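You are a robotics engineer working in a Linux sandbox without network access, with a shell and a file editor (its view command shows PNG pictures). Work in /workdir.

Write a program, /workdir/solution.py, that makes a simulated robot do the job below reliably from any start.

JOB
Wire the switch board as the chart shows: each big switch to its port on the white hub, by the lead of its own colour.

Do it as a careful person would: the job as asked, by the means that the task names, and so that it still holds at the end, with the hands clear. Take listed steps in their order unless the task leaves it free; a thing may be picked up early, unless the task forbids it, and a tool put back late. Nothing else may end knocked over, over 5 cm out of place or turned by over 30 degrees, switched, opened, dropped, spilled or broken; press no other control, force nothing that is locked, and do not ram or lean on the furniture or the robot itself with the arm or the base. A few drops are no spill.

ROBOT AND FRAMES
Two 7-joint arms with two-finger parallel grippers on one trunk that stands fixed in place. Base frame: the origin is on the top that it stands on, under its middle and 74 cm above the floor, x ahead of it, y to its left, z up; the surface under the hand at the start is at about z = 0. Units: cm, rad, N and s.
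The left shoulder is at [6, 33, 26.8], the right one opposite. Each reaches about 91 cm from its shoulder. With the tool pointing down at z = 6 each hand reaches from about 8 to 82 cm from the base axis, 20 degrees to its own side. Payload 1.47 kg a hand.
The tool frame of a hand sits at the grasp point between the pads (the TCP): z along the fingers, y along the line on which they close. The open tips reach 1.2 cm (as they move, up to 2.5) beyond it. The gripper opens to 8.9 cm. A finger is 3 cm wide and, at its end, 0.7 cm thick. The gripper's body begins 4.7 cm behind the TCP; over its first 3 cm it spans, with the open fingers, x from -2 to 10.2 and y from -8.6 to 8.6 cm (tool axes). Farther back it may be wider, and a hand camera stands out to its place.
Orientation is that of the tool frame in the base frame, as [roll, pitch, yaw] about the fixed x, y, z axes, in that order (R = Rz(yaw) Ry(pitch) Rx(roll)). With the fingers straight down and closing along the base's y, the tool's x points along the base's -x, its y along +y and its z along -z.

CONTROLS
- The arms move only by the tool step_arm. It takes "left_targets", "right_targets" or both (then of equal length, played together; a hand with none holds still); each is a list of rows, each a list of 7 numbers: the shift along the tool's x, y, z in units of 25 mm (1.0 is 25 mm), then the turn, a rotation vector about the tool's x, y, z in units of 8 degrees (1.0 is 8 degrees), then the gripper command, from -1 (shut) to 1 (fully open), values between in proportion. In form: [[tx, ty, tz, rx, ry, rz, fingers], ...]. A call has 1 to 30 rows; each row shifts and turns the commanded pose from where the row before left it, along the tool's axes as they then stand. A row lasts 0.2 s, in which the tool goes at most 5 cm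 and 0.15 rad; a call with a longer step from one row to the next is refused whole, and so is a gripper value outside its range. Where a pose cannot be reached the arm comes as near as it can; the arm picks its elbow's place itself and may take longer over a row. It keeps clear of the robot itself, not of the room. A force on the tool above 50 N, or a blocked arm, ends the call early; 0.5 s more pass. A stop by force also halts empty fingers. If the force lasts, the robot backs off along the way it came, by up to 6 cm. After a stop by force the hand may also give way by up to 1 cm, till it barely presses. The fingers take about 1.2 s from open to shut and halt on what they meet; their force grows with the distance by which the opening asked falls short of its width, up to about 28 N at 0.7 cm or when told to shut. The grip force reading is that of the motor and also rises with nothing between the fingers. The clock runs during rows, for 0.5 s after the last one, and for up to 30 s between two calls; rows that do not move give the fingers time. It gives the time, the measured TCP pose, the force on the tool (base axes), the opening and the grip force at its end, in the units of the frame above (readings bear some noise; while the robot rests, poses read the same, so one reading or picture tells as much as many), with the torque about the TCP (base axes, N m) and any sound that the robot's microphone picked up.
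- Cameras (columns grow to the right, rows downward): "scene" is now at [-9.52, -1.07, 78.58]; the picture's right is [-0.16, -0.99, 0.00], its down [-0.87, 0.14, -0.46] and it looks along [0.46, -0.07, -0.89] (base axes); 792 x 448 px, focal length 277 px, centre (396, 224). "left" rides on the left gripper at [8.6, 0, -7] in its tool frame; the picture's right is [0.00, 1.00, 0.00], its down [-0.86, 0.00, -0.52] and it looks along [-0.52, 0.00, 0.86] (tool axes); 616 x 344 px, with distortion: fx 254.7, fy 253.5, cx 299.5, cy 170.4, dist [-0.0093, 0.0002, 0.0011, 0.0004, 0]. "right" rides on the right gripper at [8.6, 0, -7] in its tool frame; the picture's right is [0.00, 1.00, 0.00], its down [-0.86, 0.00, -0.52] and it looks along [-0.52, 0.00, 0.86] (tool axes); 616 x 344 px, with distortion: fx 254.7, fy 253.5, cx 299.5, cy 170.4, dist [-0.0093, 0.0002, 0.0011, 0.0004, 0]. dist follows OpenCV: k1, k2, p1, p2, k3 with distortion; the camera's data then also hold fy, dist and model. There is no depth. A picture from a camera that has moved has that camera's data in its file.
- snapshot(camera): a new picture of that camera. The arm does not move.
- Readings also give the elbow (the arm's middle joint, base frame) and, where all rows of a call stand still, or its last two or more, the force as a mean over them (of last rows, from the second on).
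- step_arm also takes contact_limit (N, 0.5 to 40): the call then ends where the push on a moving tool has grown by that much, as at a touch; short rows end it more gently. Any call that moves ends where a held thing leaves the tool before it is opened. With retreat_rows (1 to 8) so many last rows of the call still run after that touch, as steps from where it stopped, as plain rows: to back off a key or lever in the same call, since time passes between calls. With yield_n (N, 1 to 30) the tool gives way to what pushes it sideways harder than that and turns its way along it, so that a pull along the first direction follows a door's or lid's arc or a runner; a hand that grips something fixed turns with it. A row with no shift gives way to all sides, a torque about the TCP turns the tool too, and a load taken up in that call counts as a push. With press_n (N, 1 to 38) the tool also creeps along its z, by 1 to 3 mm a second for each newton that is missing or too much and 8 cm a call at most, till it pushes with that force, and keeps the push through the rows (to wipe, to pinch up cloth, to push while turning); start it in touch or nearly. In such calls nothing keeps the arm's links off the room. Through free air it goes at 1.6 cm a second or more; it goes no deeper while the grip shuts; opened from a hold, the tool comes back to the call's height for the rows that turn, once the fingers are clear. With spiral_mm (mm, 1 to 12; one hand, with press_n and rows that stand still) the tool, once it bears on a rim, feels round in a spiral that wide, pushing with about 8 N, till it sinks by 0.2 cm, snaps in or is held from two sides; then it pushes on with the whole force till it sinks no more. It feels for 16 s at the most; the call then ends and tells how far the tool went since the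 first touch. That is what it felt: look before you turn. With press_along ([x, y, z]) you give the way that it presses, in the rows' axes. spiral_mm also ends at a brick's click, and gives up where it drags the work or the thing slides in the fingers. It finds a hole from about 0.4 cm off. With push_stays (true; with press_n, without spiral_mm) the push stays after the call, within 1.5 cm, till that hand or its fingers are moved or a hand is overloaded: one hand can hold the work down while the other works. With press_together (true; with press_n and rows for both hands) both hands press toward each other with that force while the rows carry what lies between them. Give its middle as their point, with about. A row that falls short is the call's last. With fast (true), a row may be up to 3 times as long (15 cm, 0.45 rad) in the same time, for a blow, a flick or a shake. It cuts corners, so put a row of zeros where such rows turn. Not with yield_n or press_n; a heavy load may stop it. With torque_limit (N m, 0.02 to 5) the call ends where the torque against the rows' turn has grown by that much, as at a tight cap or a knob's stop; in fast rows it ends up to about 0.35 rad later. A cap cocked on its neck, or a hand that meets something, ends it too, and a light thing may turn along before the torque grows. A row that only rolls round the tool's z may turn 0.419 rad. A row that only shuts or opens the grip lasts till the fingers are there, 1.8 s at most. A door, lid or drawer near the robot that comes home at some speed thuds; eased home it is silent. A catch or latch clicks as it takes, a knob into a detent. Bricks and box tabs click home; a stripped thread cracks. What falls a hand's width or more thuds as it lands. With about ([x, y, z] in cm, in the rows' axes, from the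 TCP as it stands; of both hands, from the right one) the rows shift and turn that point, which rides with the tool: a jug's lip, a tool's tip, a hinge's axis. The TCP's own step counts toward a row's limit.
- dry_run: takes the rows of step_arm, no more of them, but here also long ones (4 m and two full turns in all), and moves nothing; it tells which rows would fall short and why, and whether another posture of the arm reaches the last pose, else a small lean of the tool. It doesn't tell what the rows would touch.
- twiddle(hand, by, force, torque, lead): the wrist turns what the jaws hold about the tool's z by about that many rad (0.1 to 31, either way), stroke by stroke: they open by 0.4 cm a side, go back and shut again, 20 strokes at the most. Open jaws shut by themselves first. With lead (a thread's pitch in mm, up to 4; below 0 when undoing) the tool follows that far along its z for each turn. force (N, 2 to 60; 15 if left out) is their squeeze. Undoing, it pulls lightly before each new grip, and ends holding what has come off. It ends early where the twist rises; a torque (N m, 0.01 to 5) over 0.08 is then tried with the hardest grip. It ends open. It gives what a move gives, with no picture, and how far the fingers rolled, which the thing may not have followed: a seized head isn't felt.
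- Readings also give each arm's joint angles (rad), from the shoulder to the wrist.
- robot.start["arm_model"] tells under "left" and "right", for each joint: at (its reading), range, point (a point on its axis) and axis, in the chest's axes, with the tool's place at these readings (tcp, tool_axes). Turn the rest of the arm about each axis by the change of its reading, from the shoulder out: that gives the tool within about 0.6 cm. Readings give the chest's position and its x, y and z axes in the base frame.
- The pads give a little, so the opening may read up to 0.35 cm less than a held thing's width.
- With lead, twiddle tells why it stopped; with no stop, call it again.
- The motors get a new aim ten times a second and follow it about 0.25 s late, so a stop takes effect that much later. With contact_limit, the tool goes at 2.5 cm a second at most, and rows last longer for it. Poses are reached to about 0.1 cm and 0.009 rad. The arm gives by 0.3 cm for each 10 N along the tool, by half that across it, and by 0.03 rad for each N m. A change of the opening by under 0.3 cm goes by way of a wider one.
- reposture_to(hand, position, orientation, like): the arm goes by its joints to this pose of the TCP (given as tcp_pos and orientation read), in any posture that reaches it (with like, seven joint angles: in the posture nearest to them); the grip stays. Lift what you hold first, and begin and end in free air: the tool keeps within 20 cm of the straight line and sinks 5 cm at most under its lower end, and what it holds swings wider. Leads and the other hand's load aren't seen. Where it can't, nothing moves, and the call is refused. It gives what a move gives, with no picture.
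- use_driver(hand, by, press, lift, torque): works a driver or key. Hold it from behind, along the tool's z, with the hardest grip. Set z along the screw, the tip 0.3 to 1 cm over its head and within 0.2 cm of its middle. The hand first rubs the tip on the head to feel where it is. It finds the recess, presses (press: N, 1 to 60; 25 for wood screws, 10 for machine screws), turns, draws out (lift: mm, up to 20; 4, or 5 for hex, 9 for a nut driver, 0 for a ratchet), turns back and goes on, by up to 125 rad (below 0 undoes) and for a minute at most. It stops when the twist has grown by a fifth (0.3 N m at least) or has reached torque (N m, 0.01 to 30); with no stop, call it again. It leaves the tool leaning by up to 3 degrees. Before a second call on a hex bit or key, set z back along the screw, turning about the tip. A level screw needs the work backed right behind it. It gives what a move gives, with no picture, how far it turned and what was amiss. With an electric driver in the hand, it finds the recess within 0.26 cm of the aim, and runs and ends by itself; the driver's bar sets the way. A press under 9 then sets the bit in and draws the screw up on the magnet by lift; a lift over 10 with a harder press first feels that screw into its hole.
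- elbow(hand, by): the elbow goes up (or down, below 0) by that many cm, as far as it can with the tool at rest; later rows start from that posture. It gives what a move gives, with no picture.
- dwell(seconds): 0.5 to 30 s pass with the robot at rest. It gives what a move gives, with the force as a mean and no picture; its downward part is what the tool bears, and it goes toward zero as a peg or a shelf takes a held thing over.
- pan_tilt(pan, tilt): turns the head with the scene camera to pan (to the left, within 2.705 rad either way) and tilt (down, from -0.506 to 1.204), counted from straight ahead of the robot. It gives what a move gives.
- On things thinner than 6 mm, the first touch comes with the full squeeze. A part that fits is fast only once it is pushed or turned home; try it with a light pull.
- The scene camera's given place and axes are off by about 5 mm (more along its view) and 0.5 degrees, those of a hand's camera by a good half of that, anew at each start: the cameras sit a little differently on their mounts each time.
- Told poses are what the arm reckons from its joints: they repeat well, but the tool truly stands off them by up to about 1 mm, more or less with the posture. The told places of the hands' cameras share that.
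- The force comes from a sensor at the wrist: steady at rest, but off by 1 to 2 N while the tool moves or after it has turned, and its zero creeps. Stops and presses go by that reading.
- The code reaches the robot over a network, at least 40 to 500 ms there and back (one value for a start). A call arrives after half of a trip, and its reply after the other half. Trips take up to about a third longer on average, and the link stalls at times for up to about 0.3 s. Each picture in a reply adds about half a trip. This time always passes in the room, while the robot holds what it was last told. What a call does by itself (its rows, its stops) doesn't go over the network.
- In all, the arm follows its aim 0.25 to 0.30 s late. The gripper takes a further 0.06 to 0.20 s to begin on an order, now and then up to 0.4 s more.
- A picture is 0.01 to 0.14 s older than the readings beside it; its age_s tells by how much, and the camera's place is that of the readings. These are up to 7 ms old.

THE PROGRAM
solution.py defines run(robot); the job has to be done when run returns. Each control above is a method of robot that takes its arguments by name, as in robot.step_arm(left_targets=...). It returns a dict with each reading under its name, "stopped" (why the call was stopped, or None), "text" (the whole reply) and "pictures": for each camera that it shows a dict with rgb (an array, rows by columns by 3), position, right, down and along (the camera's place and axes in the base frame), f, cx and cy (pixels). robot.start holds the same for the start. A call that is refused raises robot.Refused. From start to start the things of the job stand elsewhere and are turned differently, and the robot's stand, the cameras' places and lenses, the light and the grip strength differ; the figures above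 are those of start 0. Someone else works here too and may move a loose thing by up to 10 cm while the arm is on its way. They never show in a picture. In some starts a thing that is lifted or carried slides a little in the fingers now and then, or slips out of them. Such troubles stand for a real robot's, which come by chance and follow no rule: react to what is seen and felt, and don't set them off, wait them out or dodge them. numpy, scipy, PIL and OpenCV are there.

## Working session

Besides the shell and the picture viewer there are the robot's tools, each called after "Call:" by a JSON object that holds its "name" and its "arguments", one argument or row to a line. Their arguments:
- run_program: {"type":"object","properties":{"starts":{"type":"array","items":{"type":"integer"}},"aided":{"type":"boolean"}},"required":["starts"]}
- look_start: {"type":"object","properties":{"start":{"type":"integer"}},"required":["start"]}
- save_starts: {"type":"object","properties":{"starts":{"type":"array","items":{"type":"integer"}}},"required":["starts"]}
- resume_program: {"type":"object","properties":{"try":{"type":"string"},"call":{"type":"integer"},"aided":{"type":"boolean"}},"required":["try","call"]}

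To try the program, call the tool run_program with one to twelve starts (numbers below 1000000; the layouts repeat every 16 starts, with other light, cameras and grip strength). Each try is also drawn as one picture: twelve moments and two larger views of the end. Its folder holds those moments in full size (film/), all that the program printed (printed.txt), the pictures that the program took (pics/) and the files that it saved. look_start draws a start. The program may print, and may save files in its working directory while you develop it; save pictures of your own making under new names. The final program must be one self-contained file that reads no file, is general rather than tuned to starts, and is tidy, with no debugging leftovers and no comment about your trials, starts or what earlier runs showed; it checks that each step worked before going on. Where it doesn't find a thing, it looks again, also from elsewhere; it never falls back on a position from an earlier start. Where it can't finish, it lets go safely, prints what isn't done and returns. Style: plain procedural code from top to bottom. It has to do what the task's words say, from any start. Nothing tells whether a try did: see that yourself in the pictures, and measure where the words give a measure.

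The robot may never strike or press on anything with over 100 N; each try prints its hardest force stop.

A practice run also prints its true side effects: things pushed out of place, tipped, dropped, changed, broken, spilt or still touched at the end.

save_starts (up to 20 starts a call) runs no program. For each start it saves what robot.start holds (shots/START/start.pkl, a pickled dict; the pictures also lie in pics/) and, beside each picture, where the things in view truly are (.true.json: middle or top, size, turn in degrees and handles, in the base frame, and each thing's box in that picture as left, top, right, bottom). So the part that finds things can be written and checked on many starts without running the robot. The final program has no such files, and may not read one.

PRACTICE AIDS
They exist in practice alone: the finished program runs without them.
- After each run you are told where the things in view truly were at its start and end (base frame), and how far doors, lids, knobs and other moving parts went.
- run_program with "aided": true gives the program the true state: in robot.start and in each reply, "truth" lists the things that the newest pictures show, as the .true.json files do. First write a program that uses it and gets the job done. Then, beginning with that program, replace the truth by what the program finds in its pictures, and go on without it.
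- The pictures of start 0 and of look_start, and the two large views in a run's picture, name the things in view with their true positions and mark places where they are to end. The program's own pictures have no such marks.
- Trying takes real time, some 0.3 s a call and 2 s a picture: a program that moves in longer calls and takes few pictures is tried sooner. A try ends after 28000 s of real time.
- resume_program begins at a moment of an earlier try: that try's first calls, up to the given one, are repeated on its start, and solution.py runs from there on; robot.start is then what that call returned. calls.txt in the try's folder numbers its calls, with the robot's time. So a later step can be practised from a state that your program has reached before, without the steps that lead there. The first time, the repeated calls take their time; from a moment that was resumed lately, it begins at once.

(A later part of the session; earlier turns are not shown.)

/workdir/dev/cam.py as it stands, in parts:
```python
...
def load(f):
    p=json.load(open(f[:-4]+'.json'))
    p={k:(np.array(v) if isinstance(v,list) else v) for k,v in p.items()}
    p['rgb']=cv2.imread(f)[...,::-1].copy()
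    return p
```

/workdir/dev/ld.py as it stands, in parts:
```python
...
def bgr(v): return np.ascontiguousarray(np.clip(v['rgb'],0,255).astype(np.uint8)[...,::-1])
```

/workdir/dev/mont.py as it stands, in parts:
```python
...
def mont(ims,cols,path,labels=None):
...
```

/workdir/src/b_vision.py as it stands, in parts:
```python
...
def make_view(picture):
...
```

View /workdir/v/a.png

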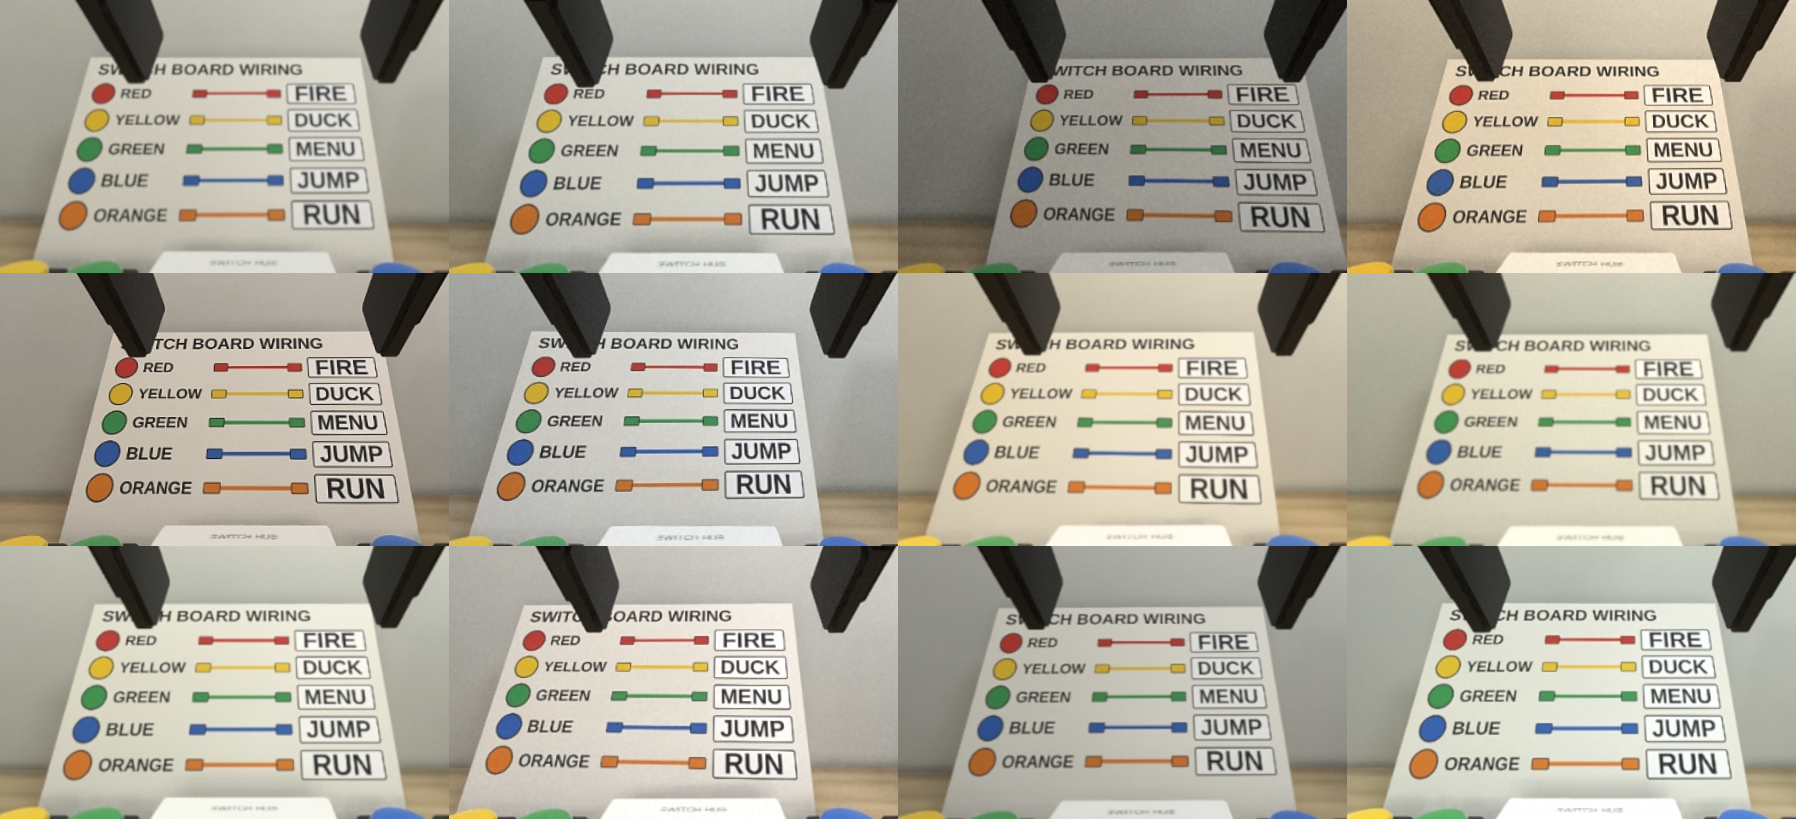

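```bash
cd /workdir && ls . src dev v runs && cat src/a_head.py src/b_vision.py
```

```text
.:
dev
pics
runs
shots
solution.py
src
start0
v

dev:
cal005.pkl
cam.py
head.py
ld.py
m1.py
m2.py
m3.py
mont.py
t1.py
t2.py

runs:
002_start0
003_start0
004_start0
005_start0
005_start1
005_start11
005_start12
005_start14
005_start2
005_start3
005_start4
005_start5
005_start6
005_start7
005_start9

src:
a_head.py
b_vision.py

v:
a.png
b.png
sc0.png
sc1.png
sc2.png
sc3.png
"""Wire the switch board as its chart shows.

The robot finds the board, reads the chart and the hub's labels, and then takes the ten plugs
one by one from the table and pushes each into its socket until it snaps home.
Lengths are in cm, angles in rad, forces in N; places are in the base frame.
"""
import itertools

import cv2
import numpy as np
from scipy import ndimage
from scipy.optimize import least_squares, linear_sum_assignment
from scipy.spatial.transform import Rotation

UP = np.array([0.0, 0.0, 1.0])

# Each colour as seen against the table's own colour: direction (degrees) and strength.
COLOURS = {"red": (33, 0.30), "orange": (57, 0.26), "yellow": (83, 0.22),
           "green": (177, 0.17), "blue": (254, 0.29)}

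# A plug along its own axis, counted from the middle of its body.
BODY = np.array([1.2, 0.6, 0.6])    # half sizes
SLEEVE_END = -2.4
PIN_LENGTH = 1.4
PIN_TIP = BODY[0] + PIN_LENGTH
CORD_RADIUS = 0.18

# The board.
SOCKET_Z = 3.28
CAP_Z, CAP_RADIUS, CAP_SETBACK = 5.8, 2.2, 3.0
RING_RADII = (0.55, 1.12)
PORT_RADIUS = 0.25

# The gripper. Edges of an open finger in the tool frame, with y counted from the pad.
FINGER_EDGES = [((1.5, 0.27, 1.2), (1.5, 0.52, 1.2)), ((0.9, 0.0, 1.15), (-0.9, 0.0, 1.15)),
                ((-1.45, 0.0, 0.6), (-1.45, 0.0, -1.2)), ((1.5, 0.7, -0.1), (1.5, 0.7, 0.8))]


# ---------------------------------------------------------------- geometry and pictures

def heading(yaw):
    return np.array([np.cos(yaw), np.sin(yaw), 0.0])


def leftward(yaw):
    return np.array([-np.sin(yaw), np.cos(yaw), 0.0])


def wrap(angle):
    return (angle + np.pi) % (2 * np.pi) - np.pi


def turn(rotvec):
    return Rotation.from_rotvec(rotvec).as_matrix()


def tool_axes(yaw, lean=0.0):
    """Fingers down, the camera looking toward yaw; lean tips the fingers ahead."""
    return turn([0, 0, yaw]) @ turn([0, -lean, 0]) @ np.diag([-1.0, 1.0, -1.0])


def make_view(picture):
    return {"rgb": np.asarray(picture["rgb"], np.float32),
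            "at": np.array(picture["position"], float),
            "axes": np.array([picture["right"], picture["down"], picture["along"]], float).T,
            "focal": np.array([picture["f"], picture.get("fy", picture["f"])]),
            "centre": np.array([picture["cx"], picture["cy"]]),
            "dist": np.array(picture.get("dist", np.zeros(5)), float)}


def project(view, points):
    local = (np.asarray(points, float) - view["at"]) @ view["axes"]
    depth = np.maximum(local[..., 2], 0.3 * np.hypot(local[..., 0], local[..., 1]) + 1e-6)
    x, y = local[..., 0] / depth, local[..., 1] / depth
    k1, k2, p1, p2, k3 = view["dist"]
    r = x * x + y * y
    gain = 1 + r * (k1 + r * (k2 + r * k3))
    bent = np.stack([x * gain + 2 * p1 * x * y + p2 * (r + 2 * x * x),
                     y * gain + p1 * (r + 2 * y * y) + 2 * p2 * x * y], -1)
    return bent * view["focal"] + view["centre"]


def rays(view, pixels):
    flat = ((np.asarray(pixels, float) - view["centre"]) / view["focal"]).reshape(-1, 1, 2)
    flat = cv2.undistortPoints(flat, np.eye(3), view["dist"]).reshape(-1, 2)
    out = np.c_[flat, np.ones(len(flat))] @ view["axes"].T
    out /= np.linalg.norm(out, axis=1, keepdims=True)
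    return out.reshape(np.shape(pixels)[:-1] + (3,))


def point_at_height(view, pixel, height):
    ray = rays(view, pixel)
    return view["at"] + ray * (height - view["at"][2]) / ray[2]


def grid(origin, across, down, span_across, span_down, step):
    """Points of a plane, laid out like a picture."""
    a = np.arange(span_across[0], span_across[1] + step / 2, step)
    b = np.arange(span_down[0], span_down[1] + step / 2, step)
    return origin + a[None, :, None] * across + b[:, None, None] * down


def sample(view, layer, points, outside=0.0):
    """What a layer of the picture shows at a two-dimensional array of points."""
    pixels = project(view, points).astype(np.float32)
    return cv2.remap(layer, pixels[..., 0], pixels[..., 1], cv2.INTER_LINEAR,
                     borderValue=(outside,) * 3)


def table_colour(view, middle):
    seen = sample(view, view["rgb"], grid(middle, heading(0), leftward(0), (-6, 6), (-20, 20), 0.5))
    return np.median(seen[seen.max(axis=2) > 60], axis=0)


def add_colours(view, table):
    """Adds, for each lead colour, the share of every pixel that shows it."""
    smooth = cv2.GaussianBlur(view["rgb"], (0, 0), 0.6)
    share = (smooth + 1) / table
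    share /= share.sum(axis=2, keepdims=True)
    a = (share[..., 0] - share[..., 1]) / np.sqrt(2)
    b = (share[..., 0] + share[..., 1] - 2 * share[..., 2]) / np.sqrt(6)
    view["tint"] = np.hypot(a, b).astype(np.float32)
    view["grey"] = view["rgb"].mean(axis=2)
    nearest = np.argmin([abs(wrap(np.arctan2(b, a) - np.radians(way))) for way, _ in COLOURS.values()], 0)
    lit = np.clip((np.ptp(smooth, axis=2) - 10) / 8, 0, 1)
    for index, (colour, (_, strength)) in enumerate(COLOURS.items()):
        amount = np.clip((view["tint"] / strength - 0.3) / 0.45, 0, 1)
        view[colour] = (amount * lit * (nearest == index)).astype(np.float32)
    return view


def peak(scores):
    """Row and column of the highest score, finer than a cell, and that score."""
    row, col = np.unravel_index(np.argmax(scores), scores.shape)
    blobs, _ = ndimage.label(scores > scores[row, col] - 0.1)
    weight = (scores - scores[row, col] + 0.1) * (blobs == blobs[row, col])
    return np.array(ndimage.center_of_mass(weight)), scores[row, col]


# ---------------------------------------------------------------- the board and the chart

def find_switch_row(view):
    """Rough places of the five switches' sockets from their round caps, or None."""
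    step = 0.25
    points = grid(CAP_Z * UP, leftward(0), heading(0), (-50, 55), (20, 75), step)
    caps = {}
    for colour in COLOURS:
        radius = ndimage.distance_transform_edt(sample(view, view[colour], points) > 0.4) * step
        radius = ndimage.gaussian_filter(radius, 1.5)
        tops = (radius == ndimage.maximum_filter(radius, 15)) & (abs(radius - CAP_RADIUS) < 1.0)
        caps[colour] = points[tops][np.argsort(abs(radius[tops] - CAP_RADIUS))[:4]]
    best, row = 0.8, None
    for choice in itertools.product(*caps.values()):
        choice = np.array(choice)
        if np.diff(np.sort(choice[:, 1])).min() > 2 * CAP_RADIUS:
            yaw = row_yaw(choice)
            scatter = np.std(choice @ heading(yaw))
            if scatter < best:
                best, row = scatter, choice - CAP_SETBACK * heading(yaw) + (SOCKET_Z - CAP_Z) * UP
    return None if row is None else dict(zip(COLOURS, row))


def row_yaw(points):
    """The direction into the face on which a row of sockets lies."""
    points = np.array(list(points))
    return -np.arctan(np.polyfit(points[:, 1], points[:, 0], 1)[0])


def find_left_edge(view):
    """How far to the left the table top is seen to go; a wall may stand there."""
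    points = grid(np.zeros(3), leftward(0), heading(0), (-20, 90), (25, 60), 0.3)
    bare = ndimage.binary_opening(sample(view, view["tint"], points, 1.0) < 0.04, iterations=3)
    parts, _ = ndimage.label(bare)
    bare = parts == 1 + np.argmax(np.bincount(parts.ravel(), minlength=2)[1:])
    return np.percentile(np.where(bare, points[..., 1], 0).max(axis=1), 85)


def face_patch(place, yaw, half_width, half_height, step):
    return grid(place, -leftward(yaw), -UP, (-half_width, half_width), (-half_height, half_height), step)


def disc(radius, half_size, step):
    span = np.arange(-half_size, half_size + step / 2, step)
    return np.clip((radius - np.hypot(*np.meshgrid(span, span))) / 0.12 + 0.5, 0, 1).astype(np.float32)


def find_socket(view, place, yaw, colour, reach, narrow=False):
    """The pixel of the socket near a place: a switch's coloured ring, or without colour a port.

    With narrow, only as much of a ring is used as shows between the fingers."""
    step = 0.025
    if colour is None:
        size, layer = 0.45, view["grey"]
        pattern = -disc(PORT_RADIUS, size, step)
    else:
        size, layer = (0.65 if narrow else 1.4), view[colour]
        pattern = disc(RING_RADII[1], size, step) - disc(RING_RADII[0], size, step)
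    patch = sample(view, layer, face_patch(place, yaw, reach + size, reach + size, step))
    (row, col), score = peak(cv2.matchTemplate(patch, pattern, cv2.TM_CCOEFF_NORMED))
    if score < 0.7 or np.ptp(patch) < 0.3:
        return None
    return project(view, place - (col * step - reach) * leftward(yaw) - (row * step - reach) * UP)


def find_ports(view, place, yaw):
    """The pixels of the hub's evenly spaced ports around a place, left to right, or None."""
    step, size = 0.05, 0.5
    points = face_patch(place, yaw, 10.5, 1.3, step)
    patch = sample(view, view["grey"], points)
    scores = cv2.matchTemplate(patch, -disc(PORT_RADIUS, size, step), cv2.TM_CCOEFF_NORMED)
    rim = round(size / step)
    tops = (scores == ndimage.maximum_filter(scores, 31)) & (scores > 0.7)
    spots = points[rim:-rim, rim:-rim][tops][np.argsort(-scores[tops])[:8]]
    for row in itertools.combinations(sorted(spots, key=lambda spot: -spot[1]), len(COLOURS)):
        if np.ptp(np.diff(row, axis=0), axis=0).max() < 0.25:
            pixels = [find_socket(view, spot, yaw, None, 0.2) for spot in row]
            if all(pixel is not None for pixel in pixels):
                return pixels
    return None


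def word_shape(patch, framed):
    """The dark lettering of an upright patch, cut out and brought to one size, or None."""
    ink = np.clip(1 - patch / np.percentile(patch, 80), 0, 1)
    parts, _ = ndimage.label(ink > 0.45 * np.percentile(ink, 98))
    height, width = ink.shape
    letters = [(rows, cols) for rows, cols in ndimage.find_objects(parts)
               if rows.start < height / 2 < rows.stop
               and 0.2 * height < rows.stop - rows.start < (0.68 if framed else 0.9) * height
               and cols.start > 0 and cols.stop < width]
    if not letters:
        return None
    top, bottom = np.median([(rows.start, rows.stop) for rows, _ in letters], axis=0).astype(int)
    word = ink[top:bottom, min(c.start for _, c in letters):max(c.stop for _, c in letters)]
    word = cv2.GaussianBlur(cv2.resize(word, (64, 16), interpolation=cv2.INTER_AREA), (0, 0), 1.0)
    word -= word.mean()
    return word.ravel() / np.linalg.norm(word)


def chart_words(view, place, yaw):
    """For each colour, the word in the frame to the right of its drawn lead, or None."""
    step = 0.1
    points = face_patch(place * [1, 1, 0] + 14 * heading(yaw) + 17 * UP, yaw, 28, 17, step)
    words = {}
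    for colour in COLOURS:
        drawn = ndimage.binary_closing(sample(view, view[colour], points) > 0.15, np.ones((1, 9)))
        parts, _ = ndimage.label(drawn)
        bars = [(cols.stop - cols.start, index + 1) for index, (rows, cols) in enumerate(ndimage.find_objects(parts))
                if cols.stop - cols.start > max(4 * (rows.stop - rows.start), 6 / step)]
        if not bars:
            return None
        length, index = max(bars)
        length *= step
        middle = points[parts == index].mean(axis=0) - 0.95 * length * leftward(yaw)
        patch = sample(view, view["grey"], face_patch(middle, yaw, 0.44 * length, 0.17 * length, 0.04))
        words[colour] = word_shape(patch, True)
        if words[colour] is None:
            return None
    return words


def match_labels(words, view, ports, yaw):
    """For each colour, the number of the port whose label is the chart's word, or None."""
    half = np.linalg.norm(ports[1] - ports[0]) / 2
    labels = [word_shape(sample(view, view["grey"], face_patch(port + 1.55 * UP, yaw, half, 0.65, 0.02)), False)
              for port in ports]
    if any(label is None for label in labels):
        return None
    likeness = np.array(list(words.values())) @ np.array(labels).T
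    rows, cols = linear_sum_assignment(-likeness)
    if likeness[rows, cols].mean() < 0.5 or (likeness.argmax(axis=1) == cols).sum() < len(cols) - 1:
        return None
    return dict(zip(words, cols))


# ---------------------------------------------------------------- where a hand's camera sits

def mounted(view, error):
    """A hand's view with its camera shifted and turned on the mount (tool axes)."""
    axes = view["tool"][1]
    return dict(view, at=view["told"][0] + axes @ error[:3], axes=turn(axes @ error[3:]) @ view["told"][1])


def finger_outline(views):
    """Points on the open fingers' edges, the pixels at which they show, and the edges' normals."""
    view = views[0]
    place, axes = view["tool"]
    light = cv2.GaussianBlur(np.max([v["grey"] for v in views], axis=0), (0, 0), 0.7)
    points, normals = [], []
    for side, edge in itertools.product((1, -1), FINGER_EDGES):
        line = place + ((np.linspace(*edge, 6) + [0, view["gap"] / 2, 0]) * [1, side, 1]) @ axes.T
        du, dv = np.diff(project(view, line[[0, -1]]), axis=0)[0]
        points += list(line)
        normals += [np.array([-dv, du]) / np.hypot(du, dv)] * len(line)
    points, normals = np.array(points), np.array(normals)
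    pixels = project(view, points)
    middles = np.repeat([half.mean(axis=0) for half in np.split(pixels, 2)], len(pixels) // 2, axis=0)
    normals *= np.sign(((pixels - middles) * normals).sum(axis=1))[:, None]

    def contrast(at):
        outer, inner = [ndimage.map_coordinates(light, np.moveaxis(at + s * normals, -1, 0)[::-1], order=1)
                        for s in (1, -1)]
        return outer - inner

    shifts = np.array(list(itertools.product(np.arange(-0.8, 0.81, 0.07), repeat=3)))
    tried = project(view, points + shifts[:, None])
    pixels = tried[np.argmax(np.minimum(contrast(tried), 40).sum(axis=1))]
    offsets = np.arange(-3, 3.01, 0.2)
    profile = contrast(pixels + offsets[:, None, None] * normals)
    weight = np.maximum(profile - 0.6 * profile.max(axis=0), 1e-9)
    return points, pixels + (offsets @ weight / weight.sum(axis=0))[:, None] * normals, normals


def fit_mount(views, sightings, sockets):
    """The camera's error on its mount and the sockets' places, from the fingers' outline and
    from sightings (view, socket's name, pixel) of the sockets, which lie in one level row."""
    points, pixels, normals = finger_outline(views)
    names = list(sockets)
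    yaw = row_yaw(sockets.values())
    places = np.array(list(sockets.values()))

    def row(x):
        return {name: x[7] * heading(x[6]) + offset * leftward(x[6]) + SOCKET_Z * UP
                for name, offset in zip(names, x[8:])}

    def misfit(x):
        at = row(x)
        edges = ((project(mounted(views[0], x[:6]), points) - pixels) * normals).sum(axis=1)
        seen = [project(mounted(view, x[:6]), at[name]) - pixel for view, name, pixel in sightings]
        return np.concatenate([edges, *seen, x[:3] / 0.5, x[3:6] / 0.006])

    start = np.r_[np.zeros(6), yaw, np.mean(places @ heading(yaw)), places @ leftward(yaw)]
    fit = least_squares(misfit, start, loss="soft_l1")
    return fit.x[:6], row(fit.x), np.sqrt(np.mean(fit.fun ** 2))
```

```bash
cd /workdir && cat dev/head.py dev/ld.py dev/t1.py dev/t2.py dev/mont.py; cat solution.py | tail -90
```

```text
import numpy as np, cv2, pickle
from scipy.spatial.transform import Rotation as Rot
np.set_printoptions(precision=3,suppress=True,linewidth=200)
S={}
CMD={}
def keep(r):
    S['r']=r
    return r
def pose(h):
    r=S['r']
    return np.array(r[h+'_tcp_pos'],float), Rot.from_euler('xyz',r[h+'_orientation']).as_matrix()
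def ori(yaw=0,lean=0):
    return Rot.from_euler('z',yaw).as_matrix()@Rot.from_euler('y',-lean).as_matrix()@np.diag([-1.,1,-1])
def rows_to(p,R,p1,R1,g,step=4.0,turn=0.14):
    rv=Rot.from_matrix(R.T@R1).as_rotvec()
    n=int(max(1,np.ceil(np.linalg.norm(p1-p)/step),np.ceil(np.linalg.norm(rv)/turn)))
    out=[]
    for i in range(n):
        Ri=R@Rot.from_rotvec(rv*i/n).as_matrix()
        out.append([float(x) for x in list(Ri.T@(p1-p)/n/2.5)+list(rv/n/np.radians(8))+[g]])
    return out
def show(h,tag=''):
    r=S['r'];p,R=pose(h);p1,R1=CMD[h]
    extra=[l for l in r['text'].split('\n') if not l.startswith(('t:','left_','right_','chest','head','left joints','right joints'))]
    print(tag,h[0],p1,'err',p-p1,Rot.from_matrix(R@R1.T).as_rotvec(),'F',r[h+'_wrist_force'],r[h+'_moment'],'gap',r[h+'_finger_gap'],r[h+'_grip_force'],'t',r['t'],'elb',r[h+'_elbow'],extra)
def move(robot,h,p1,R1=None,g=1,step=4.0,tag='',**kw):
    if h not in CMD: CMD[h]=pose(h)
    p,R=CMD[h]
    if R1 is None: R1=R
    p1=np.array(p1,float)
    rows=rows_to(p,R,p1,R1,g,step)
    for i in range(0,len(rows),30):
        r=keep(robot.step_arm(**{h+'_targets':rows[i:i+30]},**kw))
        if r['stopped']: break
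    CMD[h]=(p1,R1)
    show(h,tag)
    if r['stopped']:
        if "row's line" in r['stopped']:
            d=(p1-p)/np.linalg.norm(p1-p);CMD[h]=(p+d*(d@(pose(h)[0]-p)),R1)
        else: CMD[h]=pose(h)
    return r
def rel(robot,h,d,g,**kw): return move(robot,h,CMD[h][0]+d,None,g,**kw)
PICS=[]
def snap(robot,c):
    r=robot.snapshot(camera=c)
    print('snap',len(PICS),c,[(t['name'][0],t['centre'],t['yaw'],t['tilt']) for t in r.get('truth',[]) if t['name'] in S.get('watch',[])])
    PICS.append(dict(r['pictures'][c],cam=c,truth=r.get('truth'),reading={k:v for k,v in S['r'].items() if k not in('pictures','truth','arm_model')}))
    pickle.dump(PICS,open('mypics.pkl','wb'))
    return r
import glob,pickle,json,sys,time
sys.path.insert(0,'dev')
from mont import mont
for f in sorted(glob.glob('src/[a-y]_*.py')): exec(compile(open(f).read(),f,'exec'))
np.set_printoptions(precision=3,suppress=True,linewidth=200)
def old_view(p,table=None):
    v=make_view(p);h=p['cam'];r=p['reading']
    v['tool']=(np.array(r[h+'_tcp_pos']),Rotation.from_euler('xyz',r[h+'_orientation']).as_matrix());v['gap']=r[h+'_finger_gap']
    v['told']=(v['at'],v['axes']);v['truth']=p.get('truth')
    return v if table is None else add_colours(v,table)
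def bgr(v): return np.ascontiguousarray(np.clip(v['rgb'],0,255).astype(np.uint8)[...,::-1])
exec(open('dev/ld.py').read())
OUT={}
for s in [0,1,2,3,4,5,6,7,9,11,12,14]:
    t0=time.time()
    st=pickle.load(open(f'runs/005_start{s}/start.pkl','rb'));P=pickle.load(open(f'runs/005_start{s}/mypics.pkl','rb'))
    v=make_view(st['pictures']['scene']);add_colours(v,table_colour(v,np.array([25.,0,0])))
    row=find_switch_row(v);wall=find_left_edge(v);yaw=row_yaw(row.values())
    tab=table_colour(old_view(P[0]),np.array([25.,0,0]))
    V=[old_view(p,tab) for p in P[:4]]
    hub=(row['green']+row['blue'])/2
    sg=[]
    for k in (0,2,3):
        for c in COLOURS:
            px=find_socket(V[k],row[c],yaw,c,1.6)
            if px is not None: sg.append((V[k],c,px))
    sh=np.median([point_at_height(v_,px,SOCKET_Z)-row[c] for v_,c,px in sg if v_ is V[2]],axis=0)
    ports=find_ports(V[2],hub+sh,yaw)
    so=dict(row)
    for i,px in enumerate(ports):
        so[i]=point_at_height(V[2],px,SOCKET_Z);sg.append((V[2],i,px))
        q=find_socket(V[3],so[i],yaw,None,0.6)
        if q is not None: sg.append((V[3],i,q))
    err,so,rms=fit_mount(V,sg,so);yaw=row_yaw(so.values())
    V=[mounted(v_,err) for v_ in V]
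    w=chart_words(V[1],hub,yaw);m=w and match_labels(w,V[2],[so[i] for i in range(5)],yaw)
    b=[t for p in P for t in p['truth'] if t['name']=='switch board']
    mid=(so['red']+so['orange'])/2
    print(s,'wall %.1f'%wall,len(sg),err,'rms %.2f'%rms,mid+4*heading(yaw),round(np.degrees(yaw),2),b and (b[0]['centre'],b[0]['yaw']),m and [int(x) for x in m.values()],'%.1fs'%(time.time()-t0))
    print('    ',np.array([(p-mid)@leftward(yaw) for p in so.values()]),sh)
    pts,px,n=finger_outline([old_view(p,tab) for p in P[:4]])
    print('    ',((px-project(V[0],pts))*n).sum(1).reshape(8,6).mean(1))
    OUT[s]=(err,so,tab)
pickle.dump(OUT,open('dev/cal005.pkl','wb'))
exec(open('dev/ld.py').read())
C=pickle.load(open('dev/cal005.pkl','rb'))
OFF={'red':24.5,'yellow':17.5,'green':10.5,'blue':-17,'orange':-24.5,0:3,1:0,2:-3,3:-6,4:-9}
D=[];ims=[]
for s,(err,so,tab) in C.items():
    P=pickle.load(open(f'runs/005_start{s}/mypics.pkl','rb'))
    V=[old_view(p,tab) for p in P[:4]]
    b=[t for p in P for t in p['truth'] if t['name']=='switch board'][0];yaw=np.radians(b['yaw']+90)
    c=np.array(b['centre'])*[1,1,0]
    sg=[]
    for k in (0,2,3):
        m=mounted(V[k],err)
        for n,o in OFF.items():
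            X=c-4*heading(yaw)+o*leftward(yaw)+SOCKET_Z*UP;u=project(m,X)
            if u[1]>195 and not 235<u[0]<365 or not 25<u[0]<590: continue
            px=find_socket(m,X,yaw,n if n in COLOURS else None,0.7)
            if px is not None: sg.append((V[k],n,px))
    D.append((V,sg,c,yaw,finger_outline(V)))
    m=mounted(V[1],err)
    ims.append(sample(m,m['rgb'],face_patch(c+10*heading(yaw)+17*UP,yaw,28,17,0.125))[...,::-1].astype(np.uint8))
print([len(d[1]) for d in D])
def res(x,verbose=False):
    g=x[:8];out=[g[:5]/0.3,g[5:]/0.1]
    for i,(V,sg,c,yaw,(pts,px,n)) in enumerate(D):
        e=x[8+9*i:17+9*i];A=V[0]['tool'][1]
        d=np.zeros((2,4,6,3))
        d[:,0,:,2]+=g[0];d[:,1,:,2]+=g[1];d[:,[0,3],:,0]+=g[4];d[:,2,:,0]-=g[4]
        for j,sd in enumerate((1,-1)): d[j,1:3,:,1]+=sd*g[2];d[j,3,:,1]+=sd*g[3]
        f=((project(mounted(V[0],e[:6]),pts+d.reshape(-1,3)@A.T)-px)*n).sum(1)
        y=yaw+e[8]
        q=np.array([project(mounted(v,e[:6]),c+[e[6],e[7],0]-(4+(g[6] if k in COLOURS else 0))*heading(y)+OFF[k]*leftward(y)+(SOCKET_Z+(g[7] if k in COLOURS else g[5]))*UP)-u for v,k,u in sg])
        out+=[f/0.4,q.ravel()/0.3,e[:3]/0.2,e[3:6]/0.004,e[6:8]/0.06,[e[8]/0.005]]
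        if verbose: print(e,f.reshape(8,6).mean(1),q.std(0))
    return np.concatenate(out)
r=least_squares(res,np.zeros(8+9*len(D)),loss='soft_l1',max_nfev=15);print(r.x[:8]);res(r.x,True);print(r.x[8:].reshape(-1,9).mean(0))
mont(ims,4,'v/a.png')
import sys,cv2,numpy as np,glob,os
def mont(ims,cols,path,labels=None):
    h=max(i.shape[0] for i in ims);w=max(i.shape[1] for i in ims)
    rows=(len(ims)+cols-1)//cols
    M=np.zeros((rows*h,cols*w,3),np.uint8)
    for k,i in enumerate(ims):
        if i.ndim==2: i=cv2.cvtColor(i,cv2.COLOR_GRAY2BGR)
        y,x=k//cols*h,k%cols*w
        M[y:y+i.shape[0],x:x+i.shape[1]]=i
        if labels:
            cv2.putText(M,labels[k],(x+3,y+14),0,0.45,(0,0,0),3);cv2.putText(M,labels[k],(x+3,y+14),0,0.45,(255,255,255),1)
    cv2.imwrite(path,M)
if __name__=='__main__':
    out,cols,sc,crop=sys.argv[1],int(sys.argv[2]),float(sys.argv[3]),sys.argv[4]
    ims=[]
    for f in sys.argv[5:]:
        i=cv2.imread(f)
        if crop!='-':
            a,b,c,d=map(int,crop.split(','));i=i[b:d,a:c]
        ims.append(cv2.resize(i,None,fx=sc,fy=sc,interpolation=cv2.INTER_CUBIC if sc>=1 else cv2.INTER_AREA))
    mont(ims,cols,out,[os.path.basename(f)[:-4] for f in sys.argv[5:]])
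import numpy as np, cv2, pickle
from scipy.spatial.transform import Rotation as Rot
np.set_printoptions(precision=3,suppress=True,linewidth=200)
S={}
CMD={}
def keep(r):
    S['r']=r
    return r
def pose(h):
    r=S['r']
    return np.array(r[h+'_tcp_pos'],float), Rot.from_euler('xyz',r[h+'_orientation']).as_matrix()
def ori(yaw=0,lean=0):
    return Rot.from_euler('z',yaw).as_matrix()@Rot.from_euler('y',-lean).as_matrix()@np.diag([-1.,1,-1])
def rows_to(p,R,p1,R1,g,step=4.0,turn=0.14):
    rv=Rot.from_matrix(R.T@R1).as_rotvec()
    n=int(max(1,np.ceil(np.linalg.norm(p1-p)/step),np.ceil(np.linalg.norm(rv)/turn)))
    out=[]
    for i in range(n):
        Ri=R@Rot.from_rotvec(rv*i/n).as_matrix()
        out.append([float(x) for x in list(Ri.T@(p1-p)/n/2.5)+list(rv/n/np.radians(8))+[g]])
    return out
def show(h,tag=''):
    r=S['r'];p,R=pose(h);p1,R1=CMD[h]
    extra=[l for l in r['text'].split('\n') if not l.startswith(('t:','left_','right_','chest','head','left joints','right joints'))]
    print(tag,h[0],p1,'err',p-p1,Rot.from_matrix(R@R1.T).as_rotvec(),'F',r[h+'_wrist_force'],r[h+'_moment'],'gap',r[h+'_finger_gap'],r[h+'_grip_force'],'t',r['t'],'elb',r[h+'_elbow'],extra)
def move(robot,h,p1,R1=None,g=1,step=4.0,tag='',**kw):
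    if h not in CMD: CMD[h]=pose(h)
    p,R=CMD[h]
    if R1 is None: R1=R
    p1=np.array(p1,float)
    rows=rows_to(p,R,p1,R1,g,step)
    for i in range(0,len(rows),30):
        r=keep(robot.step_arm(**{h+'_targets':rows[i:i+30]},**kw))
        if r['stopped']: break
    CMD[h]=(p1,R1)
    show(h,tag)
    if r['stopped']:
        if "row's line" in r['stopped']:
            d=(p1-p)/np.linalg.norm(p1-p);CMD[h]=(p+d*(d@(pose(h)[0]-p)),R1)
        else: CMD[h]=pose(h)
    return r
def rel(robot,h,d,g,**kw): return move(robot,h,CMD[h][0]+d,None,g,**kw)
PICS=[]
def snap(robot,c):
    r=robot.snapshot(camera=c)
    print('snap',len(PICS),c,[(t['name'][0],t['centre'],t['yaw'],t['tilt']) for t in r.get('truth',[]) if t['name'] in S.get('watch',[])])
    PICS.append(dict(r['pictures'][c],cam=c,truth=r.get('truth'),reading={k:v for k,v in S['r'].items() if k not in('pictures','truth','arm_model')}))
    pickle.dump(PICS,open('mypics.pkl','wb'))
    return r
def run(robot):
    keep(robot.start)
    J=[]
    pickle.dump({k:v for k,v in robot.start.items()},open('start.pkl','wb'))
    def mv(h,p,R,g,**k):
        r=move(robot,h,p,R,g,**k);J.append((h,CMD[h],r[h+'_joint angles'],r[h+'_elbow']));pickle.dump(J,open('joints.pkl','wb'))
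    r=robot.dry_run(left_targets=[[0,0,-8,0,0,0,1]]);print(r)
    r=robot.dry_run(right_targets=[[-2,24,8,0,0,0,1]]);print(r)
    p,R=pose('left')
    mv('left',[p[0],p[1],52],R,-0.7)
    h='right'
    mv(h,[24,0,24],ori(),1)
    r=snap(robot,h)
    T=r['truth']
    b=[t for t in T if t['name']=='switch board'] or [t for t in robot.start['truth'] if t['name']=='switch board']
    if b: bx,by=b[0]['centre'][:2]
    else:
        b=[t for t in T+robot.start['truth'] if t['name']=='wiring chart'];bx,by=b[0]['centre'][:2];bx-=14
    fx=bx-4
    mv(h,[fx-10,by-5,24],ori(0,0.9),1);snap(robot,h)
    mv(h,[fx-3,by-3,11],ori(0,0.5),1);snap(robot,h)
    mv(h,[fx-14,by-3,12],ori(0,0),1);snap(robot,h)
    pl=[t for t in T if 'plug' in t['name'] and t['centre'][1]<25]
    seen=set()
    for t in pl:
        if t['name'] in seen: continue
        seen.add(t['name'])
        a=np.radians((t['yaw'])%180-90);e=np.array([np.cos(a),np.sin(a),0]);n=np.array([-e[1],e[0],0])
        c=np.array(t['centre'])
        mv(h,c-5*n+[0,0,8.4],ori(a),-0.4);snap(robot,h)
        mv(h,c-0.7*e+[0,0,6.4],ori(a),-0.4);snap(robot,h)
```

```bash
cd /workdir && cat > dev/t3.py <<'E'
exec(open('dev/ld.py').read())
ims=[];lb=[]
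for s in [0,1,2,3,4,5,6,7,9,11,12,14]:
    P=pickle.load(open(f'runs/005_start{s}/mypics.pkl','rb'))
    ims.append(bgr(make_view(P[0])));lb.append(str(s))
mont(ims,3,'v/a.png',lb)
E
python3 dev/t3.py
```

```text
(no output)
```

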